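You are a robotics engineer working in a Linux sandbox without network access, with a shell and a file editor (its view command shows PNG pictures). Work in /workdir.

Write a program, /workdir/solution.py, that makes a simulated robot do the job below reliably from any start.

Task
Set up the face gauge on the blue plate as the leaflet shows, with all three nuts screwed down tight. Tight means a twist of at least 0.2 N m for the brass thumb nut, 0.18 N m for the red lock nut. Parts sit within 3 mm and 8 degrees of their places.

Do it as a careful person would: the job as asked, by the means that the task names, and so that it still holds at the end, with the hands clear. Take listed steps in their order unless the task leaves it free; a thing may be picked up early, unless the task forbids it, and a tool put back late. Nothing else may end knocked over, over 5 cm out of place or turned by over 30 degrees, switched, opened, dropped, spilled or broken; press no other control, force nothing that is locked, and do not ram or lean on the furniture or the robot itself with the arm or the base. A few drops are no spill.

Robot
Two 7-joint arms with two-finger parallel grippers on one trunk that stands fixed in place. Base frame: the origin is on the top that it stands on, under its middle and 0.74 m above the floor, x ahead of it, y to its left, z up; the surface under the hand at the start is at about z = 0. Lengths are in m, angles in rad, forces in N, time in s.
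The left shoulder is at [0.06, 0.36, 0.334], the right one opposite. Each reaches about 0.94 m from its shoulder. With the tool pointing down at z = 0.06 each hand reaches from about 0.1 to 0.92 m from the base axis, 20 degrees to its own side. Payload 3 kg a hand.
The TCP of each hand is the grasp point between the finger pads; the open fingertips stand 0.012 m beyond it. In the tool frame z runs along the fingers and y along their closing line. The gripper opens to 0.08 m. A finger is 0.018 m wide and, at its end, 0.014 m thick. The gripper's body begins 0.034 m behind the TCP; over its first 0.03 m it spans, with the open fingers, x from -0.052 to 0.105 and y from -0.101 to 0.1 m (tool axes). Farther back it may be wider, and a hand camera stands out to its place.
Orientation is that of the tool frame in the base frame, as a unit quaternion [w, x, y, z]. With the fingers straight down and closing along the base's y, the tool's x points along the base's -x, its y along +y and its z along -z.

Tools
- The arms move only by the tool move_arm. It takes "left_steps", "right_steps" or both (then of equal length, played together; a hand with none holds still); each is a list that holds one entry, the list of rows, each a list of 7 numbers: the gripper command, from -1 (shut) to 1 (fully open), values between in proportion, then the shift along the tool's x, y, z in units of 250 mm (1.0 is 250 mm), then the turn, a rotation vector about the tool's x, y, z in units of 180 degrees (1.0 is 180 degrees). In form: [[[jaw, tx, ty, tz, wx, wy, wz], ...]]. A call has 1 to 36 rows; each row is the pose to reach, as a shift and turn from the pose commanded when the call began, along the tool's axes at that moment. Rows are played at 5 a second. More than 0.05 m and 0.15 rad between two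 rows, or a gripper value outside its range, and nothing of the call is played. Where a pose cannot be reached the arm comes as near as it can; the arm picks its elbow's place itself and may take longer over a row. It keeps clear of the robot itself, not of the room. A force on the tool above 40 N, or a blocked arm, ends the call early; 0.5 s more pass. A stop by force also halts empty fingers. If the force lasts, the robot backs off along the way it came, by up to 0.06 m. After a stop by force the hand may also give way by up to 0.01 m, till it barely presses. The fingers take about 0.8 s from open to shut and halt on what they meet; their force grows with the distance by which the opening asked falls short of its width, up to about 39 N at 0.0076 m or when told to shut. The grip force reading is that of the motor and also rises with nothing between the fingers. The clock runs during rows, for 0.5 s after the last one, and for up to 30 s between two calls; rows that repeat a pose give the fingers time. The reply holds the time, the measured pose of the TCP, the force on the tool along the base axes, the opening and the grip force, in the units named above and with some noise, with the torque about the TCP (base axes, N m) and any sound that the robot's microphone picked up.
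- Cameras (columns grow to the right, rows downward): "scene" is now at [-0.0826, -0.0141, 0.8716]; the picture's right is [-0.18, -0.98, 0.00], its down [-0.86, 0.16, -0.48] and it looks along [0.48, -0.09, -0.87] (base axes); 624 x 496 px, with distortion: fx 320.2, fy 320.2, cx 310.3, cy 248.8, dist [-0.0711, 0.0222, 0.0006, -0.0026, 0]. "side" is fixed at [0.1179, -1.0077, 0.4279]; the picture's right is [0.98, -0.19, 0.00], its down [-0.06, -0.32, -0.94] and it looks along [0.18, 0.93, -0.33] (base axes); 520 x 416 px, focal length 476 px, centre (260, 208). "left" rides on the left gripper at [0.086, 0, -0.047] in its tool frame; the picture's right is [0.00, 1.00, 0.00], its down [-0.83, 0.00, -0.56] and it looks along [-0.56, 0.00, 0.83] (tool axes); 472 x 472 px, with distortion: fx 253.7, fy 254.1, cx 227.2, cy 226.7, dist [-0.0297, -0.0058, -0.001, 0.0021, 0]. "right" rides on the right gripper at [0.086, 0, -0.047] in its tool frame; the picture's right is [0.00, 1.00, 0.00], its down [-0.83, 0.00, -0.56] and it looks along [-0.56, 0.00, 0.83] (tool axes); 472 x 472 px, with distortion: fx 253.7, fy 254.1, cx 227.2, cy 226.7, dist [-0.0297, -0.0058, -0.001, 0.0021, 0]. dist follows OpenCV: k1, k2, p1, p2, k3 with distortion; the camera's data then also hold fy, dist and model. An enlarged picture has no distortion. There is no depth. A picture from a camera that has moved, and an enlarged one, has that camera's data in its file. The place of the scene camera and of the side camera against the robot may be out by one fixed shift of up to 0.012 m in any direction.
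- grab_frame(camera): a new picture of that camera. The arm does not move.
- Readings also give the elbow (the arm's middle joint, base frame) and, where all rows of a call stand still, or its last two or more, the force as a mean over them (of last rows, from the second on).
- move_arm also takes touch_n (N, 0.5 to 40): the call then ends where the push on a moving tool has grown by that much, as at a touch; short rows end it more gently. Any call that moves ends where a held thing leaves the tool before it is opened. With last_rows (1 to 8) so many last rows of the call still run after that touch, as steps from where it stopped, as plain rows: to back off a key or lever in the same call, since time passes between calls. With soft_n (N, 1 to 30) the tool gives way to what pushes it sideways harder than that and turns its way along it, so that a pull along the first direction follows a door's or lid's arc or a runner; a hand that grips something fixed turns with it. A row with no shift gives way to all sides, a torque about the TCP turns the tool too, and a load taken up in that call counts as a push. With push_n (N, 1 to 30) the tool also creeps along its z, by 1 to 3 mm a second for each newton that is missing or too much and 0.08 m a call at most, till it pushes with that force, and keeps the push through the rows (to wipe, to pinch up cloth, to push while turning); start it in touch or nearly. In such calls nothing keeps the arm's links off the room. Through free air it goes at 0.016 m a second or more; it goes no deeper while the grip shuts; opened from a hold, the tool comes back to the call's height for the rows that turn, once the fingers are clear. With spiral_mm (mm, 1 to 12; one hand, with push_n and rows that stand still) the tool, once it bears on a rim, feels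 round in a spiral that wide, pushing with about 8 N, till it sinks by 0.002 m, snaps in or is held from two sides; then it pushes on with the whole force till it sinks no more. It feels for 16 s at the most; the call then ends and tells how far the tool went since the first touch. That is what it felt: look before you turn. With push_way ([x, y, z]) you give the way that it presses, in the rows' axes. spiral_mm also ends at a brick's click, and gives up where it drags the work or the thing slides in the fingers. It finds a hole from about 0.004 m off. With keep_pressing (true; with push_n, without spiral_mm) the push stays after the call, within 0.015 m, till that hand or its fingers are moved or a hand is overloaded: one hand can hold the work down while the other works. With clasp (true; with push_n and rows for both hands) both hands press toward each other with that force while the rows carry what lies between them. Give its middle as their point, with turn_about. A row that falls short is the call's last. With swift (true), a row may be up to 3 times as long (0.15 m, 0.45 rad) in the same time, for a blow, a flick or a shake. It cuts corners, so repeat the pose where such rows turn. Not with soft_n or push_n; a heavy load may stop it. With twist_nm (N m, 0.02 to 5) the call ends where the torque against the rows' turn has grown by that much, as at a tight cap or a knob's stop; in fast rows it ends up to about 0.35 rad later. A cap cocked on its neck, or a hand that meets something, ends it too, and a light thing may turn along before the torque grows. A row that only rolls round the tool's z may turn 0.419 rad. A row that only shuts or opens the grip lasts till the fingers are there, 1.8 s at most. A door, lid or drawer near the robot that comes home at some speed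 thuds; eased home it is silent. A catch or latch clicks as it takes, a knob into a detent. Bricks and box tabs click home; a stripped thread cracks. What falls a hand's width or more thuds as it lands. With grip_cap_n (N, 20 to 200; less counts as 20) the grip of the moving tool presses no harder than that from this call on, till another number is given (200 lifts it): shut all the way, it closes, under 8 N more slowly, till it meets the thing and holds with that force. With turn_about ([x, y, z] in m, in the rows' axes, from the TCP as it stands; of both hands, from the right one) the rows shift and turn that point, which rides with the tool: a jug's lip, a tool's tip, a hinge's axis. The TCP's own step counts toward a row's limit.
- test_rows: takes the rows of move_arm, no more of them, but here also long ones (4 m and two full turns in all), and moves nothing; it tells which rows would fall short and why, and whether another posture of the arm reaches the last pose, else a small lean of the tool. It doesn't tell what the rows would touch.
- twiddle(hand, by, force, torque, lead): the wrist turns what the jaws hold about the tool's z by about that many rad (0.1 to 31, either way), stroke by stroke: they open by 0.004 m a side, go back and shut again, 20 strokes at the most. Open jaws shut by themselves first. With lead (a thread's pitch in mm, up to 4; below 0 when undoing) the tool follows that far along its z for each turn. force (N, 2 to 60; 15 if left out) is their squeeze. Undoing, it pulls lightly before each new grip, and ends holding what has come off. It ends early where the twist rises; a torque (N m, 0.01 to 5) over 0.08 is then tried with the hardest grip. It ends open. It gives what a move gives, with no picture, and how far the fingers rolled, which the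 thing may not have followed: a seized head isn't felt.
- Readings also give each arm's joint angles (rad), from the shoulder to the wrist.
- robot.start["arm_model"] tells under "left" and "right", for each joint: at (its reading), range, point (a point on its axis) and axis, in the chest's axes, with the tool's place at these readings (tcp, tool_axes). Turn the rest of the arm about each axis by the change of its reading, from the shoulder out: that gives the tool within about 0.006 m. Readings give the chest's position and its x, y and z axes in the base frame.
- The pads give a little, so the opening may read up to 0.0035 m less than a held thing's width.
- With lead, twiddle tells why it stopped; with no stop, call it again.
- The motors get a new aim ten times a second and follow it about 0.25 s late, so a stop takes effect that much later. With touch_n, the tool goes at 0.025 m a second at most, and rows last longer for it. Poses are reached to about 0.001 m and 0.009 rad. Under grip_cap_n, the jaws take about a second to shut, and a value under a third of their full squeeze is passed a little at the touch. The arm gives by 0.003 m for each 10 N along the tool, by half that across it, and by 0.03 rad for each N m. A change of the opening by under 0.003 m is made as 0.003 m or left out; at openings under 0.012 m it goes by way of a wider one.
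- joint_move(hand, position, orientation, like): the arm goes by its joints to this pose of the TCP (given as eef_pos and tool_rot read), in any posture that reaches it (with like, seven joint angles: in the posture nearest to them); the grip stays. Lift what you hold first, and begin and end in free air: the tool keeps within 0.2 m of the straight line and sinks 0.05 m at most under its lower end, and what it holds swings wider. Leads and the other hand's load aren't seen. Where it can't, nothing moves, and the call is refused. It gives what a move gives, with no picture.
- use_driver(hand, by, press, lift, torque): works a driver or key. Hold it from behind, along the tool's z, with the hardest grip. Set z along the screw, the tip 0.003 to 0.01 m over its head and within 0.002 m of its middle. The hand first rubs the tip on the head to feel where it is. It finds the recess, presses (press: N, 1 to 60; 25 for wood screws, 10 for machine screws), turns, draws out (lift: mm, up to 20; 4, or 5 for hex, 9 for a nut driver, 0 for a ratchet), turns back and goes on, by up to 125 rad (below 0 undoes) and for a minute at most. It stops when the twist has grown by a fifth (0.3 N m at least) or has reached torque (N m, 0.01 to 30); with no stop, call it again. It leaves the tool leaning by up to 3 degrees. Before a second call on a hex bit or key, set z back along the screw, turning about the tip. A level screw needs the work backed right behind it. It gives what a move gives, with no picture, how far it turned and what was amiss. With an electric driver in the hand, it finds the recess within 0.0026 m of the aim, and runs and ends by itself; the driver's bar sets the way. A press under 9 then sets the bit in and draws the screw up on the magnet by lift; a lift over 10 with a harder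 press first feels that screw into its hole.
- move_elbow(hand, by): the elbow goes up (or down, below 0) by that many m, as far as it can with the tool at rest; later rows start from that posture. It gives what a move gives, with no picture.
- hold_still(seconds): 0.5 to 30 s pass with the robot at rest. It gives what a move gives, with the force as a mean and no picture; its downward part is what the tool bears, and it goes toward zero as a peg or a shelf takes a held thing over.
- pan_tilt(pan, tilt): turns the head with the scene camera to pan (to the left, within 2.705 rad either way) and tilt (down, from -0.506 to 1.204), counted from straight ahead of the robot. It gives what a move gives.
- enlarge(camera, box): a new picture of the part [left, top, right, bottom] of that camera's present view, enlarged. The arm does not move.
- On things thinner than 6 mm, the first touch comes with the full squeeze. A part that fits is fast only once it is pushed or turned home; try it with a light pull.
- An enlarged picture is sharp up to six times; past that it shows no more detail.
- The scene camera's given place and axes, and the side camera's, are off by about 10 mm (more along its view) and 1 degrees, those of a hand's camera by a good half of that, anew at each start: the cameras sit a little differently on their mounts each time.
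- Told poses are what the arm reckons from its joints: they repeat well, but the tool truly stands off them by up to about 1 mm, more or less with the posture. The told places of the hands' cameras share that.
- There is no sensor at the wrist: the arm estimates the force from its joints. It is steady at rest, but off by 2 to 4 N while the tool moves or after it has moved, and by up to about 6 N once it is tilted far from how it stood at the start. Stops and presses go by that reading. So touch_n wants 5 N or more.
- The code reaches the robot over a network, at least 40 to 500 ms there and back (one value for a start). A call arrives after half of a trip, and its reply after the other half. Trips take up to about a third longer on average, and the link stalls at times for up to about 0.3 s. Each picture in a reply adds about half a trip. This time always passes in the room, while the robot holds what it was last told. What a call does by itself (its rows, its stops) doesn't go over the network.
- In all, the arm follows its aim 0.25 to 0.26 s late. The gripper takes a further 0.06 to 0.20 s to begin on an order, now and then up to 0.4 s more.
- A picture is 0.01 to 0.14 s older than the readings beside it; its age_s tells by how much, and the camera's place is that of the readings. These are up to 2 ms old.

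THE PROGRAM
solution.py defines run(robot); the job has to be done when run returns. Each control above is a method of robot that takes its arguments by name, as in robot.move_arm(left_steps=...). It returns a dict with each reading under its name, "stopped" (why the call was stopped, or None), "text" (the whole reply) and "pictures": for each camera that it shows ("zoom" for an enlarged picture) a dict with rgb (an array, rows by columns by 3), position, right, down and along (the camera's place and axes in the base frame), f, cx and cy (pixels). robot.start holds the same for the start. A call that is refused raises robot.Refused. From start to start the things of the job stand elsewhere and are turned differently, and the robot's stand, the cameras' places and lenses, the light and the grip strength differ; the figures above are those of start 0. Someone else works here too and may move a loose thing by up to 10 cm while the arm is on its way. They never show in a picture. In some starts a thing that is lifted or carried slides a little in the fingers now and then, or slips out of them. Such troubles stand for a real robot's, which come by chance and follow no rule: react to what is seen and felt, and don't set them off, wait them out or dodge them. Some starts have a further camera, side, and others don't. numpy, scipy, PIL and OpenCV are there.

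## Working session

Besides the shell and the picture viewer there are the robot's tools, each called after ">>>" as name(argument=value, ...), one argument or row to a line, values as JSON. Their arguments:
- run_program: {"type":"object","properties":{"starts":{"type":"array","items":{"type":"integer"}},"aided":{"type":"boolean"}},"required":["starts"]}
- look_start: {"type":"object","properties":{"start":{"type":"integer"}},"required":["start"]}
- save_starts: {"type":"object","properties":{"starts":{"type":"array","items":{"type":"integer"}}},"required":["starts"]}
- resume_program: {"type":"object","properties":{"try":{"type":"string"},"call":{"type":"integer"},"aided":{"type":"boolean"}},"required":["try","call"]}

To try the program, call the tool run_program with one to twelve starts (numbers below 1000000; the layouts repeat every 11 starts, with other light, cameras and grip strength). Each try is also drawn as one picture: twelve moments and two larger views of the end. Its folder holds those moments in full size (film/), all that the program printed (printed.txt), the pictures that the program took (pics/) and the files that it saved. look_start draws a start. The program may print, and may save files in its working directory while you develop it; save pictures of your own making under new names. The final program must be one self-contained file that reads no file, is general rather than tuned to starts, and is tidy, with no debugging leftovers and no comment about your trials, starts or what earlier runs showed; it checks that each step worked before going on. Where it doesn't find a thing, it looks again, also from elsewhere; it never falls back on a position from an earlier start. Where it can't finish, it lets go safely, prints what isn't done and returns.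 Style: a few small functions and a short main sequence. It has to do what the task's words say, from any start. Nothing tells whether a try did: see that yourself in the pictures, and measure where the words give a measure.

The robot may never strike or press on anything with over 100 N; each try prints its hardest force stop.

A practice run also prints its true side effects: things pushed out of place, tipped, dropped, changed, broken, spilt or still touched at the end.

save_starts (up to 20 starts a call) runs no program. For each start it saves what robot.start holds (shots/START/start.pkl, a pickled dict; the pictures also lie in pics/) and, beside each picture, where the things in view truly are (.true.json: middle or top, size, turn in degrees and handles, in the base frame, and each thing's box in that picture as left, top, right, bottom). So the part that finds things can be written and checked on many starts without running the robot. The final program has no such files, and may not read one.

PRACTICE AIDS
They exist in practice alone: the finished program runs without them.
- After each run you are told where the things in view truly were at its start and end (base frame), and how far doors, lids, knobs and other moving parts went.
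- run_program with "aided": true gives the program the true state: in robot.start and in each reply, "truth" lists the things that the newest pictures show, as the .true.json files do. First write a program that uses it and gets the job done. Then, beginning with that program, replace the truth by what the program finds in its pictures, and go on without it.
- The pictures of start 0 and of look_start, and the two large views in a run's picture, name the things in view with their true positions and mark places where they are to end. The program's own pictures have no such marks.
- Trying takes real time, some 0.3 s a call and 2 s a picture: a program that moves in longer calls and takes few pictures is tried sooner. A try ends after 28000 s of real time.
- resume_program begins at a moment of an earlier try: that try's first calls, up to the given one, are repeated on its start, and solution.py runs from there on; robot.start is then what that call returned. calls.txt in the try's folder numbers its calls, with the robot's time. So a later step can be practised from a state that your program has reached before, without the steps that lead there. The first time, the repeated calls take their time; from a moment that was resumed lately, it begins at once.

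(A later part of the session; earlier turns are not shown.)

```bash
cd /workdir && cat src/55_grips.py src/60_bench.py
```

```text
# ---------------------------------------------------------------- grips

Grip = collections.namedtuple("Grip", "tool width cost")
# Where a kind may be pinched, in mm: a frame whose y is the closing line, the width there, the x and z ranges
# of the faces that the pads meet, and the x and z values at which the pads may be set on them.
ACROSS, ENDWISE = np.eye(4), turn(math.pi / 2 * X)
PINCHES = {
    "button": [(ACROSS, 12.06, (0, 0), (0, 11.2), [0], [-5, 6, 8, 10]), (ACROSS, 7.9, (0, 0), (-10.7, 0), [0], [-9.5, -5.5]),
               (ENDWISE, 24, (-1.8, 1.8), (-1.8, 1.8), [0], [0])],
    "pilot": [(ACROSS, 24.46, (0, 0), (0, 31.4), [0], [1, 8, 16, 22, 28]),
              (shift(z=9.25 * MM) @ ENDWISE, 49.3, (-2, 2), (-2, 2), [0], [0])],
    "ring": [(ACROSS, 52.1, (0, 0), (0.7, 14.5), [0], [6.5, 9])]
            + [(shift(x=x * MM), 51.4, (0, 0), (7, 14.5), [1.8 * x], [9, 11]) for x in (-4.5, 4.5)],
    "sleeve": [(ACROSS, 18.04, (0, 0), (0, 27.4), [0], [3, 10, 16, 19, 23]),
               (shift(z=13.65 * MM) @ ENDWISE, 27.3, (-2, 2), (-2, 2), [0], [0])],
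    "brass nut": [(ACROSS, 26.2, (0, 0), (4.7, 14.2), [0], [6, 9, 10, 12])],
    "red nut": [(ACROSS, 25.2, (0, 0), (4.7, 14.2), [0], [6, 9, 10, 12])],
    "clamp": [(ACROSS, 21.7, (-28.8, 14.3), (0, 11), [-20, -8, 4, 12], [5, 6, 9]),
              (shift(z=5.5 * MM) @ ENDWISE, 11, (-28.8, 14.3), (-10.8, 10.8), [-22, 6], [0]),
              (shift(x=1.05 * MM) @ turn(math.pi / 2 * Z), 59.7, (-5.9, 5.9), (0, 4.3), [0], [6])],
    "column": [(ACROSS, 19.6, (-9.8, 9.8), (0, 58.2), [0], [10, 29, 48, 52])],
    "dial": [(pose(DIAL_HEAD) @ turn(math.pi / 2 * Z), 15.75, (-14, 14), (-14, 14), [-6, 0, 6], [0, 6]),
             (ACROSS, 23.4, (-67, 13.9), (0, 13.9), [-35, -22, -10], [4, 7])]}


@functools.cache
def grips(kind):
    """The ways to hold a kind, as tool poses in its frame, with a cost that is low for a firm hold."""
    found = []
    for frame, width, xs, zs, at_x, at_z in PINCHES[kind.name]:
        face = apply(frame, block(np.linspace(*xs, 1 + 20 * (xs[0] < xs[1])), [0], np.linspace(*zs, 41)))
        depths = (7.5, 2) if kind.name in ("pilot", "sleeve", "dial") else (7.5,)
        flips = (0, math.pi) if kind.order == 1 else (0,)
        asides = (0, -4, 4, -6, 6) if kind.name == "button" else (0, -4, 4)
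        pitches = [0] if kind.order == ROUND and abs(frame[2, 1]) > 0.9 else [*range(-165, 181, 15), -23, 23]
        for x, z, pitch, flip, aside, depth in itertools.product(at_x, at_z, pitches, flips, asides, depths):
            G = frame @ shift(x * MM, 0, z * MM) @ turn(pitch * DEG * Y) @ DOWN @ turn(flip * Z) @ shift(aside * MM, 0, -depth * MM)
            held = apply(inverse(G), face)
            held = held[(np.abs(held[:, 0]) < 8.5 * MM) & (np.abs(held[:, 2] - 2.5 * MM) < 9 * MM)]
            spread = math.sqrt(held.var(0).sum()) if len(held) else 0
            if spread > 0.9 * MM and box_distance(apply(inverse(G), kind.shape.cloud), hand_boxes((width + 7) * MM)[2:]).min() > 3 * MM:
                if box_distance(apply(inverse(G), kind.shape.cloud), hand_boxes((width + 0.6) * MM)[:2]).min() > 0:
                    lever = np.linalg.norm(apply(G, held.mean(0)) - kind.shape.middle)
                    found.append(Grip(G, width * MM, 4 * MM / spread + (held[:, 0].mean() / (4 * MM)) ** 2 + (lever / 0.03) ** 2))
    return sorted(found, key=lambda grip: grip.cost)


def symmetries(kind):
    return np.array([turn(2 * math.pi * i / kind.order * Z) for i in range(kind.order)])


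Hold = collections.namedtuple("Hold", "cost arm grip tool joints play station", defaults=[None] * 4)
LOOK_BACK, SET_BACK, LIFT, TWIDDLE_PLAY = 0.08, 0.028, 0.07, 12 * MM


def way_up(thing, covers):
    """The shifts that lift a thing: straight up, or slanting away from what hangs over it or stands close by."""
    ways = [np.vstack([0 * Z, 0.02 * Z + np.outer(np.linspace(0, LIFT - 0.01, 5), unit(Z + slant))])
            for slant in (0 * Z, *circle(400, 0, sides=8), *circle(900, 0, sides=8))]
    guards = [(GUARDED[FOOT] if shape is FOOT else shape, T) for shape, T in covers if shape in GUARDED]

    def room(T):
        apart = min(shape.distance(apply(inverse(place) @ T, [thing.shape.middle]))[0] for shape, place in guards)
        return min(0.012, clearance(thing.shape, T, covers)) + 0.1 * min(0.115, apart)

    return max(ways, key=lambda way: min(room(pose(step) @ thing.pose) for step in way[2:]))


class Station:
    """A place where a part is to be taken or left, in any of some poses, and the holds that work there."""

    def __init__(self, bench, thing, poses, depth=0.0, taking=False, turning=False, costs=0.0):
        self.thing, self.poses, self.taking, self.turning, self.costs = thing, np.array(poses), taking, turning, costs
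        self.covers, self.spot = bench.solids(thing), apply(poses[0], thing.shape.middle)
        self.rise = way_up(thing, self.covers) if taking else np.outer(np.linspace(0, depth + LIFT, 6), Z)
        self.obstacles = {arm: bench.room(arm, self.spot, thing) for arm in bench.arms}
        self.barred, self.reaches, self.fits = bench.barred, {}, {}

    def way(self, T, empty):
        """Tool poses on the way to or from T, the farthest first: along the fingers when empty, else upward; both with the slant."""
        if empty:
            return [shift(*share * self.rise[-1, :2]) @ T @ shift(z=-back)
                    for back, share in ((LOOK_BACK, 1), (0.05, 0.42), (SET_BACK, 0), (0.015, 0), (0, 0))]
        return [pose(step) @ T for step in self.rise[::-1]]

    def tilts(self, grip):
        """For each pose, the cost of the tool's lean; infinite where the hand would be in the table."""
        tools = self.poses @ grip.tool
        lowest = (tools[:, 2, :3] @ hand_corners(grip.width).T).min(1) + tools[:, 2, 3]
        leans, off_axis = np.arccos(np.clip(-tools[:, 2, 2], -1, 1)), np.square(grip.tool[:2, 3] / (2.5 * MM)).sum()
        costs = self.costs + np.square(leans / 0.5) + self.turning * off_axis
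        return np.where((lowest > 0.6 * MM) & (leans < (0.1 if self.turning else 1.6)), costs, np.inf)

    def squeeze(self, T, width):
        """The cost of the narrow gaps round a hand at T and on its way, and how much wider the jaws may open."""
        key = (T.tobytes(), width)
        if key not in self.fits:
            options = [(self.narrowness(T, width, TWIDDLE_PLAY if self.turning else 8 * MM), 8 * MM)]
            if options[0][0] > 1 and not self.turning:
                options.append((self.narrowness(T, width, 4.5 * MM) + 1, 4.5 * MM))
            self.fits[key] = min(options)
        return self.fits[key]

    def narrowness(self, T, width, play):
        boxes = hand_boxes(width + play)
        boxes[0, 0, 1], boxes[1, 1, 1] = width / 2, -width / 2
        wanted, least = (np.where(np.arange(len(boxes)) < 2, *pair) * MM for pair in ((3, 9), (0.8, 2)))
        poses = self.way(T, self.taking)[::-1] + (self.way(T, not self.taking)[:-1] if T[2, 2] > -0.99 or self.rise[-1, :2].any() else [])
        poses += [T @ turn(a * DEG * Z) for a in range(15, 360, 15) if self.turning]
        gaps, obstacles = wanted, next(iter(self.obstacles.values()))
        for place in poses:
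            gaps = np.minimum(gaps, obstacles.box_gaps(place, boxes))
            if (gaps < least).any():
                return np.inf
        shortfall = np.square(1 - gaps / wanted)
        return 4 * shortfall[:2].max() + 6 * shortfall[2:].max()

    def reach(self, arm, T):
        """Cost and first posture of an arm's way to T, or None; poses that are much the same share one answer."""
        key = (arm, tuple((T[:3, 3] / 0.015).round()), tuple((T[:3, :3] / 0.05).round().ravel()))
        if key not in self.reaches:
            way = self.way(T, self.taking)
            found = self.obstacles[arm].posture(arm, way[0], way[2], T)
            if found:
                cost, joints = found
                cost += 0.04 * np.square(joints - arm.joints).sum() + self.turning * joints[6] ** 2
                cost += 1.5 * sum(arm is hold.arm and gap(T, hold.tool)[0] < 0.05 for hold in self.barred)
                if T[2, 2] > -0.99:
                    cost += 5 * (not self.obstacles[arm].posture(arm, self.way(T, not self.taking)[0], T, near=joints))
                if self.taking:
                    points = apply(self.thing.pose, self.thing.shape.cloud[::5])
                    cost += 4 * (1 - unhidden(points, (way[0] @ LENS)[:3, 3], self.covers).mean())
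                found = cost, joints
            self.reaches[key] = found
        return self.reaches[key]

    def hold(self, arm, grip, limit=np.inf):
        """The best hold with this arm and grip, or None if none costs less than the limit."""
        best, tilts = None, self.tilts(grip)
        for i in np.argsort(tilts):
            if tilts[i] >= limit:
                break
            T = self.poses[i] @ grip.tool
            if any(arm is hold.arm and np.less(gap(T, hold.tool), (0.01, 0.35)).all() for hold in self.barred):
                continue
            narrow, play = self.squeeze(T, grip.width)
            found = self.reach(arm, T) if tilts[i] + narrow < limit else None
            if found and tilts[i] + narrow + found[0] < limit:
                limit = tilts[i] + narrow + found[0]
                best = Hold(limit, arm, grip, T, found[1], play, self)
        return best


# ---------------------------------------------------------------- choosing holds

# A search ends once no grip that is left could be better than the best so far by more than this.
GOOD_ENOUGH, TOO_COSTLY = 3.0, 40.0


def ranked(kind, *stations):
    """The grips that the table allows at all these stations, each with the least that it can cost, the best first."""
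    options = [(grip.cost + sum(station.tilts(grip).min() for station in stations), grip) for grip in grips(kind)]
    return sorted((option for option in options if option[0] < TOO_COSTLY), key=lambda option: option[0])


def one_handed(arms, kind, *stations, limit=TOO_COSTLY):
    """Cost and first hold of the best grip that works at each of the stations in turn, or None."""
    best = None
    for least, grip in ranked(kind, *stations):
        if least + GOOD_ENOUGH > limit:
            break
        for arm in arms:
            cost, holds = least, []
            for station in stations:
                cost -= station.tilts(grip).min()
                holds.append(station.hold(arm, grip, limit - cost))
                if holds[-1] is None:
                    break
                cost += holds[-1].cost
            else:
                limit, best = cost, (cost, holds[0])
    return best


@functools.lru_cache(maxsize=64)
def hand_frame(width):
    """Points on the edges of a hand that closes on that width, and its boxes drawn out along its way back."""
    boxes = hand_boxes(width + 5 * MM)
    boxes[0, 0, 1], boxes[1, 1, 1] = width / 2, -width / 2
    points = [along(a, b, 4 * MM if i < 6 else 0.01) for i, corners in enumerate(box_corners(boxes))
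              for a, b in itertools.combinations(corners, 2) if (a != b).sum() == 1]
    corners = box_corners(boxes).reshape(-1, 3)
    boxes[:, 0, 2] -= LOOK_BACK
    return np.vstack([corners] + points), boxes


def crowding(first, second):
    """The cost of how close two hands come that hold the same part, on their ways in and out."""
    shortfall = 0.0
    for one, other in ((first, second), (second, first)):
        points, boxes = apply(inverse(other.tool) @ one.tool, hand_frame(one.width)[0]), hand_frame(other.width)[1]
        if box_distance(points[:16], boxes[:2]).min() < 0.9 * MM:
            return np.inf
        gaps = box_distance(points, boxes)
        if gaps[:6].min() < 0.9 * MM or gaps[6:].min() < 4 * MM:
            return np.inf
        shortfall = max(shortfall, 1 - gaps[:6].min() / (3 * MM), 1 - gaps[6:].min() / (15 * MM))
    return 5 * shortfall ** 2


def takeovers(kind, grip):
    """A grip as it may be set on the part from each of its like sides."""
    return [grip._replace(tool=S @ grip.tool) for S in symmetries(kind)[::max(1, kind.order // 4)]]


def two_handed(bench, kind, gives, holds_for, target, limit=TOO_COSTLY):
    """Cost, first hold and second grip of the best way to the target with a hand-over, or None.

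    gives are ranked grips for the first hand; holds_for gives the holds that one of them allows."""
    takes, best = ranked(kind, target), None
    first, second = functools.cache(lambda i: holds_for(gives[i][1])), functools.cache(lambda arm, j: target.hold(arm, takes[j][1]))
    sums = np.add.outer([least for least, _ in gives], [least for least, _ in takes])
    for i, j in zip(*np.unravel_index(np.argsort(sums, None)[:30000], sums.shape)):
        if sums[i, j] + 2 * GOOD_ENOUGH > limit:
            break
        give = gives[i][1]
        options = [(crowding(give, take), take) for take in takeovers(kind, takes[j][1]) if give.tool[:3, 2] @ take.tool[:3, 2] < 0.3]
        crowded, take = min(options, key=lambda option: option[0], default=(np.inf, None))
        for hold in first(i) if sums[i, j] + crowded + GOOD_ENOUGH < limit else ():
            leave = second(bench.other(hold.arm), j)
            if leave and give.cost + hold.cost + crowded + take.cost + leave.cost < limit:
                limit = give.cost + hold.cost + crowded + take.cost + leave.cost
                best = limit, hold, take
    return best


def meetings(bench, giver, give, take):
    """Where two hands can meet over the bench: (cost, the part's pose, the giver's posture), the best first."""
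    taker, found = bench.other(giver), []
    room = Obstacles(bench.solids())
    across = swing(give.tool[:3, 2] - take.tool[:3, 2], -giver.side * Y)
    for roll, yaw, slope in itertools.product(range(0, 360, 30), (0, -35, 35), (0, -35, 35)):
        R = turn(yaw * DEG * Z) @ turn(slope * DEG * X) @ turn(roll * DEG * Y) @ across
        if max((R @ grip.tool)[2, 2] for grip in (give, take)) > 0.3:
            continue
        for place in ((0.3, 0, 0.22), (0.38, 0, 0.32)):
            T = pose(place) @ R @ pose(-give.tool[:3, 3])
            ways = [(arm, [T @ grip.tool @ shift(z=-LOOK_BACK), T @ grip.tool]) for arm, grip in ((giver, give), (taker, take))]
            postures = [room.posture(arm, *way[::-1] if arm is giver else way) for arm, way in ways]
            if all(postures) and min(room.box_gaps(tool, hand_boxes(0.04)).min() for _, way in ways for tool in way) > 0.025:
                found.append((postures[0][0] + postures[1][0] + 10 * place[2], T, postures[0][1]))
    return sorted(found, key=lambda meeting: meeting[0])


# ---------------------------------------------------------------- the bench

class Thing:
    """One thing on the bench or in a hand."""

    def __init__(self, kind, T):
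        self.kind, self.shape, self.pose = kind, kind.shape, T
        self.in_hand, self.seated, self.examined = None, False, False
        self.tries, self.shifts = 0, 0

    def middle(self):
        return apply(self.pose, self.shape.middle)

    def corners(self):
        return apply(self.pose, self.shape.corners)


# Until the bench has been seen, all the room that its things could take is kept clear.
UNSEEN_PARTS = Shape([block((150, 560), (-230, 560), (100, 110)), block((150, 560), (-560, -230), (100, 110))], step=0.05, spacing=0.02)
UNSEEN_LEAFLET = Shape([np.vstack([block((490, 800), (-480, 480), (0,)), block((600, 800), (-480, 480), (262,))])], step=0.05, spacing=0.02)


class Bench:
    """What is known of the bench, and the two arms that work at it."""

    def __init__(self, robot):
        self.robot, self.arms = robot, [Arm(robot, name) for name in ("left", "right")]
        self.fixtures = {MAST: [np.eye(4)], FOOT: [arm.foot for arm in self.arms], UNSEEN_PARTS: [np.eye(4)], UNSEEN_LEAFLET: [np.eye(4)]}
        self.things, self.plate, self.head_mount = [], None, np.eye(4)
        # Places where nothing was on a closer look, holds that failed, and a place where things were not as expected.
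        self.ghosts, self.barred, self.doubt = [], [], None
        # What may be standing in a seat unseen; the arms keep off it on their ways.
        self.unsure = []

    def other(self, arm):
        return self.arms[arm is self.arms[0]]

    def holder(self):
        return next((arm for arm in self.arms if arm.load), None)

    def solids(self, *without):
        """Everything that stands on the table, as (shape, pose) pairs."""
        return ([(shape, T) for shape, places in self.fixtures.items() for T in places]
                + [(thing.shape, thing.pose) for thing in self.things if thing.in_hand is None and thing not in without])

    def loose(self, kind=None):
        return [thing for thing in self.things if not thing.seated and thing.in_hand is None and kind in (None, thing.kind)]

    def missing(self, kind):
        return COUNTS.get(kind.name, 1) - sum(thing.kind is kind for thing in self.things)

    def obstacles(self, arm):
        other = self.other(arm)
        return Obstacles(self.solids() + self.unsure, other.balls(other.joints)[0])

    def room(self, arm, point, *without):
        """The obstacles for an arm that works at a point while the other keeps aside."""
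        other = self.other(arm)
        return Obstacles(self.solids(*without), other.balls(other.aside(point))[0])

    def go(self, arm, joints):
        if not travel(arm, self.obstacles(arm), joints):
            raise Trouble(f"the {arm.name} arm found no way")

    def park(self, arm):
        if not arm.is_at(PARKED) and not arm.is_at(RAISED):
            self.go(arm, PARKED)

    def bring(self, arm, joints, point):
        """Takes one arm to a posture for work at a point, with the other out of its way; tells whether it got there."""
        other = self.other(arm)
        self.park(other)
        if not other.is_at(other.aside(point)) and self.obstacles(arm).arm_gaps(arm, joints)[0, 3:].min() < 0.06:
            if not travel(other, self.obstacles(other), other.aside(point)):
                self.park(arm)
                self.go(other, other.aside(point))
        return travel(arm, self.obstacles(arm), joints)


def bench_picture(bench):
    """The whole bench as the head sees it past the parked arms, put together from six enlarged pictures."""
    robot, zoom = bench.robot, 4
    for arm in bench.arms:
        bench.park(arm)
    plain = robot.grab_frame(camera="scene")["pictures"]["scene"]
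    view = View("scene", plain, bench.head_mount)
    corners = view.project(BENCH * [1, 1.04, 1] - 0.02 * X)
    low, high = np.maximum(corners.min(0), 0), np.minimum(corners.max(0), view.size)
    tile = np.ceil(1.12 * ((high - low) / [3, 2] / view.size).max() * view.size)
    size, centre = (zoom * (high - low)).astype(int), zoom * (view.centre - low)
    total = np.zeros((size[1], size[0], 4), np.float32)
    for share in itertools.product((0, 0.5, 1), (0, 1)):
        corner = np.floor(low + np.maximum(high - low - tile, 0) * share)
        piece = robot.enlarge(camera="scene", box=[int(edge) for edge in np.r_[corner, corner + tile]])["pictures"]["zoom"]
        rgb, gain = np.asarray(piece["rgb"]), zoom * view.f / piece["f"]
        fade = np.outer(*(np.minimum(np.arange(count), np.arange(count)[::-1]) + 0.1 for count in rgb.shape[:2]))[..., None]
        warp = np.c_[gain * np.eye(2), centre - gain * np.array([piece["cx"], piece["cy"]])]
        total += cv2.warpAffine(np.dstack([rgb * fade, fade]).astype(np.float32), warp, size)
    rgb = (total[..., :3] / (total[..., 3:] + 1e-6)).round().astype(np.uint8)
    view = View("scene", {**plain, "rgb": rgb, "f": zoom * view.f, "cx": centre[0], "cy": centre[1]}, bench.head_mount)
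    view.balls = [ball for arm in bench.arms for ball in zip(arm.balls(arm.joints)[0], ALL_RADII)]
    record(view)  # DEBUG
    return view


def vantages(bench, arms, target, distance, yaws, tilts):
    """(cost, arm, posture) for the clear places from which a hand's camera looks at a point, the best first."""
    ring = target + np.vstack([circle(30, 0, sides=8), circle(70, 0, sides=12)])
    solids, found = bench.solids(), []
    for arm in arms:
        room = bench.room(arm, target)
        for yaw, tilt in itertools.product(yaws, tilts):
            R = turn(-arm.side * yaw * Z) @ DOWN @ turn(tilt * Y)
            T = pose(target - apply(R @ LENS, distance * Z)) @ R
            posture = room.posture(arm, T, near=arm.joints) if room.box_gaps(T, hand_boxes(WIDE_OPEN)).min() > 0.015 else None
            if posture:
                found.append((posture[0] + 10 * (1 - unhidden(ring, (T @ LENS)[:3, 3], solids).mean()), arm, posture[1]))
    return sorted(found, key=lambda option: option[0])


def take_vantage(bench, arms, target, distance, yaws=np.arange(8) * math.pi / 4, tilts=(0, 0.45, -0.25)):
    """Takes one of these arms to a vantage; gives that arm, or None."""
    options = vantages(bench, arms, target, distance, yaws, tilts)[:3]
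    return next((arm for _, arm, joints in options if bench.bring(arm, joints, target)), None)


def calibrate(bench, plate):
    """Finds the true mounts of the hands' cameras and the plate's pose, from three sides of the plate with each hand."""
    sightings = []
    for arm, (yaws, tilts) in itertools.product(bench.arms, (((0, 0.3, -0.3), [0]), ((0.2, 0.6, -0.2), [0.55]), ((2.8, 2.5, 2.2), [0, 0.2]))):
        if take_vantage(bench, [arm], apply(plate, PLATE.middle * [1, 1, 0]), 0.26, yaws, tilts):
            view = arm.look(apply(plate, PLATE.corners), border=0.012 if sightings else 0.035)
            score, seen = sight_plate(view, plate) if sightings else (0, None)
            seen = seen if score > 0.45 else find_plate(view)
            if seen is not None:
                sightings.append((view, seen))
                plate = shift(*seen[:2, 3], PLATE_TOP) @ turn(heading(seen) * Z)
    if any(sum(view.camera == arm.name for view, _ in sightings) < 2 for arm in bench.arms):
        raise Trouble("the hands' cameras could not be set up on the plate")
    bench.plate, mounts = solve_mounts(sightings, plate)
    for arm in bench.arms:
        arm.mount = mounts[arm.name]


def collect(bench, finder, passes):
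    """Adds the things that are missing and show in the finder's picture, the surest first."""
    for least, kinds in itertools.product(passes, LOOKALIKES):
        column = KINDS["column"]
        for rack in bench.loose(KINDS["rack"]) if column in kinds and bench.missing(column) else ():
            T = finder.fitted(COLUMN, rack.pose @ IN_RACK, RESTING)
            if support([finder.view], COLUMN, T, finder.known) > 0.4:
                bench.things.append(Thing(column, T))
                finder.account_for(COLUMN, T)
        wanted = {kind: bench.missing(kind) for kind in kinds if bench.missing(kind)}
        bench.things += [Thing(kind, T) for kind, T in finder.find(wanted, least)]


def survey(bench, view, passes):
    """Forgets the loose things that a picture should show and does not, then looks in it for all that is missing."""
    eye, loose = view.pose[:3, 3], sorted(bench.loose(), key=lambda thing: -thing.shape.radius)
    shown = [thing for thing in loose if view.inside(view.project(thing.corners()), 10).all()
             and unhidden(thing.corners(), eye, bench.solids(thing) + view.covers).mean() > 0.6]
    finder = Finder(view, bench.solids(*shown), view.balls + [(ghost, 6 * MM) for ghost in bench.ghosts if view.camera == "scene"])
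    for thing in shown:
        score, T = finder.best(thing.kind, thing.pose)
        log("check", thing.kind.name, score, gap(T, thing.pose)[0])  # DEBUG
        if score > min(passes) - 0.05:
            thing.pose = T if gap(T, thing.pose)[0] > 2 * MM else thing.pose
            finder.account_for(thing.shape, T)
        else:
            bench.things.remove(thing)
    collect(bench, finder, passes)


def glance(bench, point):
    """Surveys the table round a point with a hand's camera."""
    arm = take_vantage(bench, bench.arms, point * [1, 1, 0] + 0.02 * Z, 0.27)
    if arm:
        survey(bench, arm.look(point * [1, 1, 0] + 0.02 * Z, border=0.13), [0.52])


def search(bench, kinds, near):
    """Looks over the bench with the hands' cameras, from near a point outward, till nothing of these kinds is missing."""
    points = [np.array([x, y, 0]) for x in (0.12, 0.3, 0.48) for y in (-0.4, -0.2, 0, 0.2, 0.4) if x > 0.2 or abs(y) < 0.3]
    for point in sorted(points + [-0.15 * Y, 0.15 * Y], key=lambda point: np.linalg.norm(point - near)):
        if any(bench.missing(kind) for kind in kinds):
            glance(bench, point)


def get_bearings(bench):
    """Finds the plate, sets up the cameras on it, and finds everything else."""
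    for arm in bench.arms:
        arm.move(shift(z=max(0, 0.42 - arm.tool[2, 3])) @ arm.tool, pace=0.04)
    bench.robot.pan_tilt(pan=0.0, tilt=1.15)
    for _ in range(3):
        view = bench_picture(bench)
        seen = find_plate(view)
        if seen is not None:
            break
    else:
        raise Trouble("the blue plate was not found")
    calibrate(bench, shift(*seen[:2, 3], PLATE_TOP) @ turn(heading(seen) * Z))
    view.pose = bench.plate @ inverse(seen) @ view.pose
    bench.head_mount = inverse(view.told) @ view.pose
    bench.fixtures[PLATE] = bench.fixtures[LABEL] = [bench.plate]
    del bench.fixtures[UNSEEN_PARTS]
    leaflet = find_leaflet(view)
    if leaflet is not None:
        del bench.fixtures[UNSEEN_LEAFLET]
        bench.fixtures[LEAFLET] = [leaflet]
    survey(bench, view, (0.6, 0.38))
    search(bench, KINDS.values(), 0.1 * X)
```

```bash
cd /workdir && cat src/65_seats.py src/70_handling.py src/75_taking.py
```

```text
# ---------------------------------------------------------------- the leaflet

class Seat:
    """Where a part belongs: on the plate or on the column (mm), how deep it goes in, and for a nut its thread and twist."""

    def __init__(self, name, x, y, z, depth, yaw=0, on_column=False, lead=0.0, twist=0.0):
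        self.kind, self.place = KINDS[name], shift(x * MM, y * MM, z * MM) @ turn(yaw * DEG * Z)
        self.depth, self.on_column, self.lead, self.twist = depth * MM, on_column, lead, twist
        self.thing, self.slack = None, False

    def pose(self, plate, column):
        return (KINDS["column"].nearest(column, plate) if self.on_column else plate) @ self.place

    def fill(self, thing, T):
        self.thing, thing.seated, thing.pose = thing, True, T


def leaflet_steps():
    """The seats of each step of the leaflet, in its order."""
    return [[Seat("button", *hole, 0, 12) for hole in BUTTON_HOLES],
            [Seat("pilot", 0, 0, 0, 15.4)],
            [Seat("ring", 0, 0, 12, 22)],
            [Seat("sleeve", *stud, 0, 51.4) for stud in STUDS],
            [Seat("clamp", *stud, 27.4, 24, yaw=-90 * np.sign(stud[1])) for stud in STUDS],
            [Seat("brass nut", *stud, 38.4, 13, lead=1.25, twist=0.2) for stud in STUDS],
            [Seat("column", *SOCKET, 0, 17)],
            [Seat("dial", 0, 0, 58.2, 26.2, on_column=True)],
            [Seat("red nut", 0, 0, 72.1, 12.3, on_column=True, lead=1.0, twist=0.18)]]


def seat_pose(bench, seat):
    column = next((thing.pose for thing in bench.things if thing.shape is COLUMN), None)
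    return seat.pose(bench.plate, column)


def seat_station(bench, thing, seat, above=0.0):
    poses = shift(z=above) @ seat_pose(bench, seat) @ symmetries(thing.kind)
    return Station(bench, thing, poses, seat.depth, turning=seat.lead > 0)


def own_station(bench, thing):
    """Where a thing lies; one that is round and upright is taken as lined up with whatever stands nearest to it."""
    if thing.kind.order == ROUND and abs(thing.pose[2, 2]) > 0.99:
        _, beside = min(bench.solids(thing), key=lambda solid: solid[0].distance(apply(inverse(solid[1]), [thing.middle()]))[0])
        thing.pose = thing.pose @ turn(np.sign(thing.pose[2, 2]) * (heading(beside) - heading(thing.pose)) * Z)
    return Station(bench, thing, thing.pose @ symmetries(thing.kind), taking=True)


def spare_station(bench, thing, near):
    """A free spot on the table a little way from a point, with all the ways in which a thing may be laid there."""
    spots = block(range(190, 461, 30), range(-420, 421, 30), [0])
    room = cKDTree(Obstacles(bench.solids()).points[:, :2]).query(spots[:, :2])[0] - thing.shape.radius
    spot = spots[np.argmin(np.abs(np.linalg.norm((spots - near)[:, :2], axis=1) - 0.06) - 10 * np.minimum(room, 0.09))]
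    rests = [shift(z=0.5 * MM) @ thing.kind.lying(up, 0) @ S for up in thing.kind.rests
             for S in symmetries(thing.kind)[:1 if abs(up[2]) > 0.99 else None]]
    options = [(T, 0) for T in rests] + [(shift(z=2 * MM) @ T, 4) for T in rests if thing.in_hand is not None]
    if thing.in_hand is not None:
        # As a last resort it is let go just over the table, however it hangs from the fingers.
        reach = max(apply(thing.in_hand, thing.shape.corners)[:, 2].max(), 0.012)
        options.append((shift(z=reach + 2 * MM) @ DOWN @ thing.in_hand, 20))
    options = [(turn(yaw * DEG * Z) @ T, cost) for T, cost in options for yaw in range(0, 360, 30)]
    poses = [shift(*(spot - apply(T, thing.shape.middle))[:2]) @ T for T, _ in options]
    return Station(bench, thing, poses, costs=np.array([cost for _, cost in options]))


def plan_pick(bench, thing, seat):
    """The hold with which to pick up a thing so that it can go to its seat, by a hand-over if need be; or None."""
    source, target = own_station(bench, thing), seat_station(bench, thing, seat)
    best = one_handed(bench.arms, thing.kind, source, target)
    log("direct", best and best[0])  # DEBUG
    if not best or best[0] > 14:
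        best = two_handed(bench, thing.kind, ranked(thing.kind, source),
                          lambda grip: [hold for hold in (source.hold(arm, grip) for arm in bench.arms) if hold], target,
                          best[0] - 2 if best else TOO_COSTLY) or best
        log("relay", best and (best[0], *map(describe, best[2:])))  # DEBUG


def plan_shift(bench, thing):
    """The hold with which to pick up a thing so that it can be laid on a free spot; or None."""
    best = one_handed(bench.arms, thing.kind, own_station(bench, thing), spare_station(bench, thing, thing.middle()))


# ---------------------------------------------------------------- close looks

def inspect(bench, arm, thing):
    """Sets right the poses of a loose thing and its neighbours from a close look; the thing is lost if it is not there."""
    view = arm.look(thing.corners(), border=0.025)
    for other in bench.loose():
        if other is not thing and view.inside(view.project(other.corners())).mean() > 0.3:
            score, T = Finder(view, bench.solids(other)).best(other.kind, other.pose)
            if score > 0.5 and gap(T, other.pose)[0] < 5 * MM:
                other.pose = T
    finder = Finder(view, bench.solids(thing))
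    options = finder.polished(thing.kind, thing.pose, 0) + finder.candidates(thing.kind, finder.view.project(thing.middle()).astype(int), 0.012)
    options += finder.polished(thing.kind, max(options, key=lambda option: option[0])[1], 0.01)
    score, T = max(options, key=lambda option: option[0])
    log("inspect", view.number, thing.kind.name, [round(float(s), 2) for s, _ in options], ((apply(T, thing.shape.middle) - thing.middle()) / MM).round(1), T[2, :3].round(2))  # DEBUG
    if score < 0.42:
        bench.ghosts.append(thing.middle())
        raise Lost(thing, thing.middle(), f"the {thing.kind.name} is not where it was seen")
    thing.pose, thing.examined = thing.kind.nearest(T, thing.pose), True


IN_FINGERS = np.array([2 * MM, 0.2 * MM, 2 * MM, 0.01, 0.1, 0.01])


def measure_load(bench, arm):
    """Finds how the held part really sits between the fingers."""
    thing = arm.load
    view = arm.look(apply(arm.tool @ thing.in_hand, thing.shape.corners), border=0.008).within(arm.tool)
    view = view.reduced(9000 / view.scale(np.zeros(3)))
    starts = [np.eye(4)] + [shift(x * MM, 0, z * MM) @ turn(pitch * Y)
                            for x, z, pitch in itertools.product((0, -3, 3), (0, 3, 6, 9), (0, -0.25, 0.25))]
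    options = []
    for start in starts:
        T = fit([view], thing.shape, start @ thing.in_hand, IN_FINGERS, (14, 10, 7, 5, 4, 3, 2))
        options.append((support([view], thing.shape, T), T))
        if options[0][0] > 0.55:
            break
    score, T = max(options, key=lambda option: option[0])
    log("in hand", view.number, thing.kind.name, score, len(options), (change(thing.in_hand, T) / [MM, MM, MM, DEG, DEG, DEG]).round(2))  # DEBUG
    if score > 0.3:
        thing.in_hand = thing.kind.nearest(T, thing.in_hand)


NEARLY = np.array([MM, MM, 0.5 * MM, 0.002, 0.002, 0.004])
ON_POST = np.array([0.3 * MM, 0.3 * MM, 2 * MM, 0.008, 0.008, 0.02])
ON_COLUMN = np.array([MM, MM, 2 * MM, 0.03, 0.03, 0.03])
IN_SOCKET = np.array([0.1 * MM, 0.1 * MM, 0.1 * MM, 0.005, 0.005, 0.01])


def sight_column(bench, arm, plate, held):
    """The column's pose; as it has play in its socket, a view from above makes it true at the threaded tip."""
    column = next(thing for thing in bench.things if thing.shape is COLUMN)
    view = arm.look(column.corners(), border=0.005)
    view, covers, start = view.reduced(7000 / view.scale(column.middle())), held + bench.solids(column), plate @ inverse(bench.plate) @ column.pose
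    T = fit([view], COLUMN, start, IN_SOCKET, (10, 7, 5, 4, 3, 2, 2), covers)
    T = T if support([view], COLUMN, T, covers) > 0.35 else start
    tips = [fit([view], COLUMN_TIP, shift(x, y) @ T, NEARLY * [1, 1, 0.2, 0.1, 0.1, 0.1], (5, 4, 3, 2, 2), held)
            for x, y in itertools.product((0, -1.2 * MM, 1.2 * MM), repeat=2)]
    score, tip = max(((support([view], COLUMN_TIP, tip, held), tip) for tip in tips), key=lambda option: option[0])
    log("column", view.number, support([view], COLUMN, T, covers), (change(start, T) / [MM, MM, MM, DEG, DEG, DEG]).round(2), "tip", score, ((apply(tip, 0.08 * Z) - apply(start, 0.08 * Z)) / MM).round(2))  # DEBUG
    return tip if score > 0.5 and view.pose[2, 2] < -0.6 else T


def sight_seat(bench, arm, seat):
    """The seat's pose as this arm has it from where it is now."""
    held = [(arm.load.shape, arm.tool @ arm.load.in_hand)] if arm.load else []
    view = arm.look([seat_pose(bench, seat)[:3, 3], apply(bench.plate, PLATE.middle * [1, 1, 0])], border=0.075)
    covers = held + [solid for solid in bench.solids() if solid[0] is not PLATE]
    plate = fit([view], PLATE, bench.plate, NEARLY, (7, 5, 4, 3, 2, 2), covers)
    log("plate", view.number, support([view], PLATE, plate, covers), (change(bench.plate, plate) / [MM, MM, MM, DEG, DEG, DEG]).round(2))  # DEBUG
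    if support([view], PLATE, plate, covers) < 0.3 or gap(plate, bench.plate)[0] > 3 * MM:
        plate = bench.plate
    return seat.pose(plate, sight_column(bench, arm, plate, held) if seat.on_column else None)


def height_in_seat(bench, arm, thing, seat):
    """Looks for a thing in its seat or part of the way into it; sets its pose and gives its height, or None."""
    covers, start = bench.solids(thing), thing.kind.nearest(sight_seat(bench, arm, seat), thing.pose)
    view = arm.look([apply(shift(z=up) @ start, thing.shape.corners) for up in (0, seat.depth)], border=0.01)
    view, options = view.reduced(4500 / view.scale(start[:3, 3])), []
    for up in np.arange(0, seat.depth + MM, 3 * MM):
        T = fit([view], thing.shape, shift(z=up) @ start, ON_COLUMN if seat.on_column else ON_POST, (10, 8, 6, 5, 4, 3, 2, 2), covers)
        if np.linalg.norm(change(start, T)[:2]) < 3.5 * MM:
            options.append((support([view], thing.shape, T, covers) - 0.05 * (T[2, 3] - start[2, 3] > 2 * MM), T))
    score, T = max(options, key=lambda option: option[0], default=(0, start))
    log("seated", view.number, score, (change(start, T) / [MM, MM, MM, DEG, DEG, DEG]).round(2), "t", arm.reply["t"])  # DEBUG
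    if score < 0.38:
        return None
    thing.pose = T
    return T[2, 3] - start[2, 3]


# ---------------------------------------------------------------- taking and leaving

HOME = 1.8 * MM


def close_in(arm, T):
    """Takes the open hand along its fingers to T, feeling for anything in the way; tells whether it got there."""
    start, before = arm.tool.copy(), T @ shift(z=-SET_BACK)
    if not arm.can_move(before, T):
        log("cannot", arm.name)  # DEBUG
        return False
    if arm.move(before, touch_n=12):
        arm.settle(before)
        arm.slide(T[:3, 3] - before[:3, 3], pace=0.004, hold=2, touch_n=8)
    log("in", arm.reply["stopped"], (change(T, arm.tool) / [MM, MM, MM, DEG, DEG, DEG]).round(2))  # DEBUG
    if gap(arm.tool, T)[0] < 2.5 * MM:
        return True
    arm.move(before, start)
    return False


def close_on(arm, thing, width):
    """Shuts the jaws on a thing; the reading that follows makes sure that it is between them."""
    arm.set_jaws(SHUT)
    log("closed", arm.name, arm.width / MM, "of", width / MM, arm.reply[f"{arm.name}_grasp_force"], arm.force)  # DEBUG
    if not width - 4.2 * MM < arm.width < width + 2.5 * MM:
        arm.set_jaws(max(arm.width, width) + 8 * MM)
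        arm.move(arm.tool @ shift(z=-LOOK_BACK), pace=0.012)
        raise Lost(thing, thing.middle(), f"the fingers did not close on the {thing.kind.name}")
    arm.load, arm.span, thing.in_hand = thing, width, inverse(arm.tool) @ thing.pose


def let_go(arm, play):
    """Opens the jaws just enough and draws the hand back along its fingers."""
    arm.load = None
    arm.set_jaws(arm.span + play)
    arm.slide(-0.02 * arm.tool[:3, 2], pace=0.007, hold=0)
    arm.slide((0.02 - LOOK_BACK) * arm.tool[:3, 2])


def leave(arm, play):
    """Lets go of the held thing where it is."""
    thing = arm.load
    thing.pose, thing.in_hand = arm.tool @ thing.in_hand, None
    let_go(arm, play)


def held_grip(arm):
    return Grip(inverse(arm.load.in_hand), arm.span, 0.0)


def approach(bench, hold):
    """Brings the arm to the start of a hold's way; a hold that it cannot get to is not tried again."""
    if not bench.bring(hold.arm, hold.joints, hold.station.spot):
        bench.barred.append(hold)
        raise Trouble(f"the {hold.arm.name} arm found no way")


def pick(bench, thing, hold, plan):
    """Picks up a thing. Where a close look shows that the hold will not do, plan() gives one anew."""
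    for _ in range(4):
        arm = hold.arm
        log("hold", thing.kind.name, thing.middle(), arm.name, describe(hold.grip), hold.cost, hold.play)  # DEBUG
        approach(bench, hold)
        arm.set_jaws(hold.grip.width + hold.play)
        last, expected = hold, thing.pose
        inspect(bench, arm, thing)
        as_expected = np.less(gap(expected, thing.pose), (5 * MM, 0.2)).all()
        hold = as_expected and own_station(bench, thing).hold(arm, last.grip, last.cost + 2) or plan()
        if hold is None:
            return
        if hold.arm is arm and np.less(gap(arm.tool, hold.station.way(hold.tool, True)[0]), (0.025, 0.3)).all():
            break
    else:
        bench.barred.append(hold)
        return
    if abs(hold.grip.width + hold.play - last.grip.width - last.play) > MM:
        arm.set_jaws(hold.grip.width + hold.play)
    if not close_in(arm, hold.tool):
        bench.barred.append(hold)
        bench.doubt = thing.middle()
        raise Trouble(f"the hand did not get to the {thing.kind.name}")
    close_on(arm, thing, hold.grip.width)
    thing.tries = 0
    arm.slide(hold.station.rise[1], pace=0.007, hold=0)
    arm.slide(hold.station.rise[-1] - hold.station.rise[1])


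def lower(arm, goal, above, force):
    """Lowers the held part from that height over its goal until it is there or bears on something; gives the height left."""
    tip = arm.load.in_hand[:3, 3]
    arm.move(shift(z=above) @ goal)
    arm.settle(shift(z=above) @ goal, tip)
    arm.slide(-(above + 0.3 * MM) * Z, pace=0.003, hold=2, touch_n=force)
    log("lowered", bool(arm.reply["stopped"]), ((apply(arm.tool, tip) - apply(goal, tip)) / MM).round(2), arm.force)  # DEBUG
    return arm.tool[2, 3] - goal[2, 3]


def feel_in(arm, goal):
    """Feels round for the hole with the part pressed on its rim; gives the height left."""
    arm.play(arm.rows([arm.tool], hold=3), push_n=10, spiral_mm=3, push_way=(-arm.tool[2, :3]).tolist())
    log("spiral", arm.reply["stopped"], (change(goal, arm.tool)[:3] / MM).round(2), arm.force)  # DEBUG
    return arm.tool[2, 3] - goal[2, 3]


def press_home(arm, seat, goal):
    """Lowers the held part into its seat, feeling for the way in if it bears on the rim."""
    if lower(arm, goal, seat.depth + 0.004, 12) > HOME and feel_in(arm, goal) > HOME:
        name = arm.load.kind.name
        arm.slide((goal[2, 3] + seat.depth + 0.018 - arm.tool[2, 3]) * Z, pace=0.01)
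        raise Trouble(f"the {name} did not go into its seat")


def twiddle(arm, seat, by):
    """Turns the nut between the jaws by so many radians at most; tells whether its twist has risen past what is asked."""
    arm.read(arm.robot.twiddle(hand=arm.name, by=by, force=15, torque=1.1 * seat.twist, lead=math.copysign(seat.lead, by)))
    arm.jaws = arm.span + TWIDDLE_PLAY
    log("twiddle", arm.tool[:3, 3], arm.force, arm.joints[6], arm.width, brief(arm.reply))  # DEBUG
    return "torque asked for" in (arm.reply["stopped"] or "")


def nip_up(arm, seat):
    """Gives a tight nut a slow last turn in the hardest grip, for a margin on its twist."""
    back = arm.tool @ turn(-0.6 * Z)
    if arm.can_move(back):
        arm.move(back)
    arm.set_jaws(SHUT)
    log("nip from", arm.joints[6], arm.reply[f"{arm.name}_wrist_torque"], arm.reply[f"{arm.name}_grasp_force"], yaws(arm))  # DEBUG
    arm.move(*(arm.tool @ turn(step * Z) for step in np.linspace(0.05, 0.6, 12)), twist_nm=2 * seat.twist)
    log("nip to", arm.joints[6], arm.reply[f"{arm.name}_wrist_torque"], brief(arm.reply), yaws(arm))  # DEBUG


def run_down(arm, seat, goal):
    """Turns the nut down its thread, keeping the fingers level with it, and nips it up; tells whether it got tight."""
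    level = arm.tool[2, 3]
    for _ in range(5):
        if twiddle(arm, seat, 31):
            nip_up(arm, seat)
            return True
        level = max(goal[2, 3], level - arm.reply["fingers rolled"] / (2 * math.pi) * seat.lead * MM)
        arm.slide((level - arm.tool[2, 3]) * Z)
    return False


def screw_down(bench, arm, seat, goal):
    """Sets the held nut on its thread and screws it down; tells whether it is tight at the foot of the thread."""
    if lower(arm, goal, seat.depth + 0.004, 6) > seat.depth - 2 * MM:
        feel_in(arm, goal)
    thing, grip = arm.load, held_grip(arm)
    thing.pose, thing.in_hand, arm.load = arm.tool @ thing.in_hand, None, None
    for attempt in range(3):
        if attempt:
            if not close_in(arm, thing.pose @ shift(*-grip.tool[:2, 3]) @ grip.tool):
                continue
            twiddle(arm, seat, -2 * math.pi)
        tight = run_down(arm, seat, goal)
        thing.pose = thing.kind.nearest(thing.pose, arm.tool @ inverse(grip.tool))
        let_go(arm, TWIDDLE_PLAY)
        height = height_in_seat(bench, arm, thing, seat)
        if height is None and not tight:
            raise Lost(thing, goal[:3, 3], f"the {thing.kind.name} is not on its thread")
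        if tight and (height or 0) < 4 * MM:
            return True
    return False


def insert(bench, arm, seat, hold):
    """Puts the held part in its seat, and makes sure by touch and by eye that it is home."""
    thing = arm.load
    thing.tries += 1
    approach(bench, hold)
    arm.move(shift(z=seat.depth + 0.018) @ hold.tool)
    place = sight_seat(bench, arm, seat)
    measure_load(bench, arm)
    goal = thing.kind.nearest(place, arm.tool @ thing.in_hand) @ inverse(thing.in_hand)
    if np.greater(gap(goal, hold.tool), (4 * MM, 0.06)).any():
        return
    if seat.lead:
        seat.slack = not screw_down(bench, arm, seat, goal)
        return seat.fill(thing, seat_pose(bench, seat))
    press_home(arm, seat, goal)
    leave(arm, hold.play)
    height = height_in_seat(bench, arm, thing, seat)
    if height is None:
        raise Lost(thing, place[:3, 3], f"the {thing.kind.name} does not show in its seat")
    if height < 4 * MM:
        seat.fill(thing, seat_pose(bench, seat))


def put_down(bench, arm):
    """Lays the held thing on a free spot of the table."""
    thing = arm.load
    measure_load(bench, arm)
    hold = spare_station(bench, thing, arm.tool[:3, 3]).hold(arm, held_grip(arm))
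    if hold is None:
        bench.barred.clear()
        raise Trouble(f"there is no room to lay the {thing.kind.name} down")
    approach(bench, hold)
    lower(arm, hold.tool, 0.012, 8)
    leave(arm, 10 * MM)
    thing.pose, thing.examined, thing.shifts = hold.tool @ inverse(hold.grip.tool), False, thing.shifts + 1
    thing.pose[2, 3] -= thing.corners()[:, 2].min()


def plan_take(bench, giver, target):
    """The grip with which the other hand can take the held thing over and bring it to the target, or None."""
    give = held_grip(giver)
    best = two_handed(bench, giver.load.kind, [(0.0, give)], lambda _: [Hold(0.0, giver, give)], target)
    return best and best[2]


def hand_over(bench, giver, take, target):
    """Passes the held thing to the other hand."""
    thing, taker = giver.load, bench.other(giver)
    thing.tries += 1
    log("hand over", describe(held_grip(giver)), describe(take))  # DEBUG
    bench.park(taker)
    if not any(travel(giver, bench.obstacles(giver), joints) for _, _, joints in meetings(bench, giver, held_grip(giver), take)[:4]):
        raise Trouble("the hands found no place to meet")
    measure_load(bench, giver)
    T = giver.tool @ thing.in_hand
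    way = [T @ take.tool @ shift(z=-back) for back in (LOOK_BACK, 0)]
    posture = crowding(held_grip(giver), take) < np.inf and bench.obstacles(taker).posture(taker, *way, hands=False)
    if not posture:
        raise Trouble("the other hand cannot come to the part")
    taker.set_jaws(take.width + 8 * MM)
    bench.go(taker, posture[1])
    view, covers = taker.look(apply(T, thing.shape.corners), border=0.012), [(fingers(round(giver.width, 4)), giver.tool)]
    view = view.reduced(6000 / view.scale(T[:3, 3]))
    seen = fit([view], thing.shape, T, NEARLY * [1, 1, 2, 3, 3, 1.5], (16, 12, 9, 7, 5, 4, 3, 2), covers)
    log("offered", view.number, support([view], thing.shape, seen, covers), (change(T, seen) / [MM, MM, MM, DEG, DEG, DEG]).round(2))  # DEBUG
    thing.pose = thing.kind.nearest(seen, T) if support([view], thing.shape, seen, covers) > 0.3 else T
    giver.read(taker.reply)
    if not close_in(taker, thing.pose @ take.tool):
        raise Trouble("the other hand did not get to the part")
    close_on(taker, thing, take.width)
    giver.read(taker.reply)
    let_go(giver, 5 * MM)
    bench.park(giver)
```

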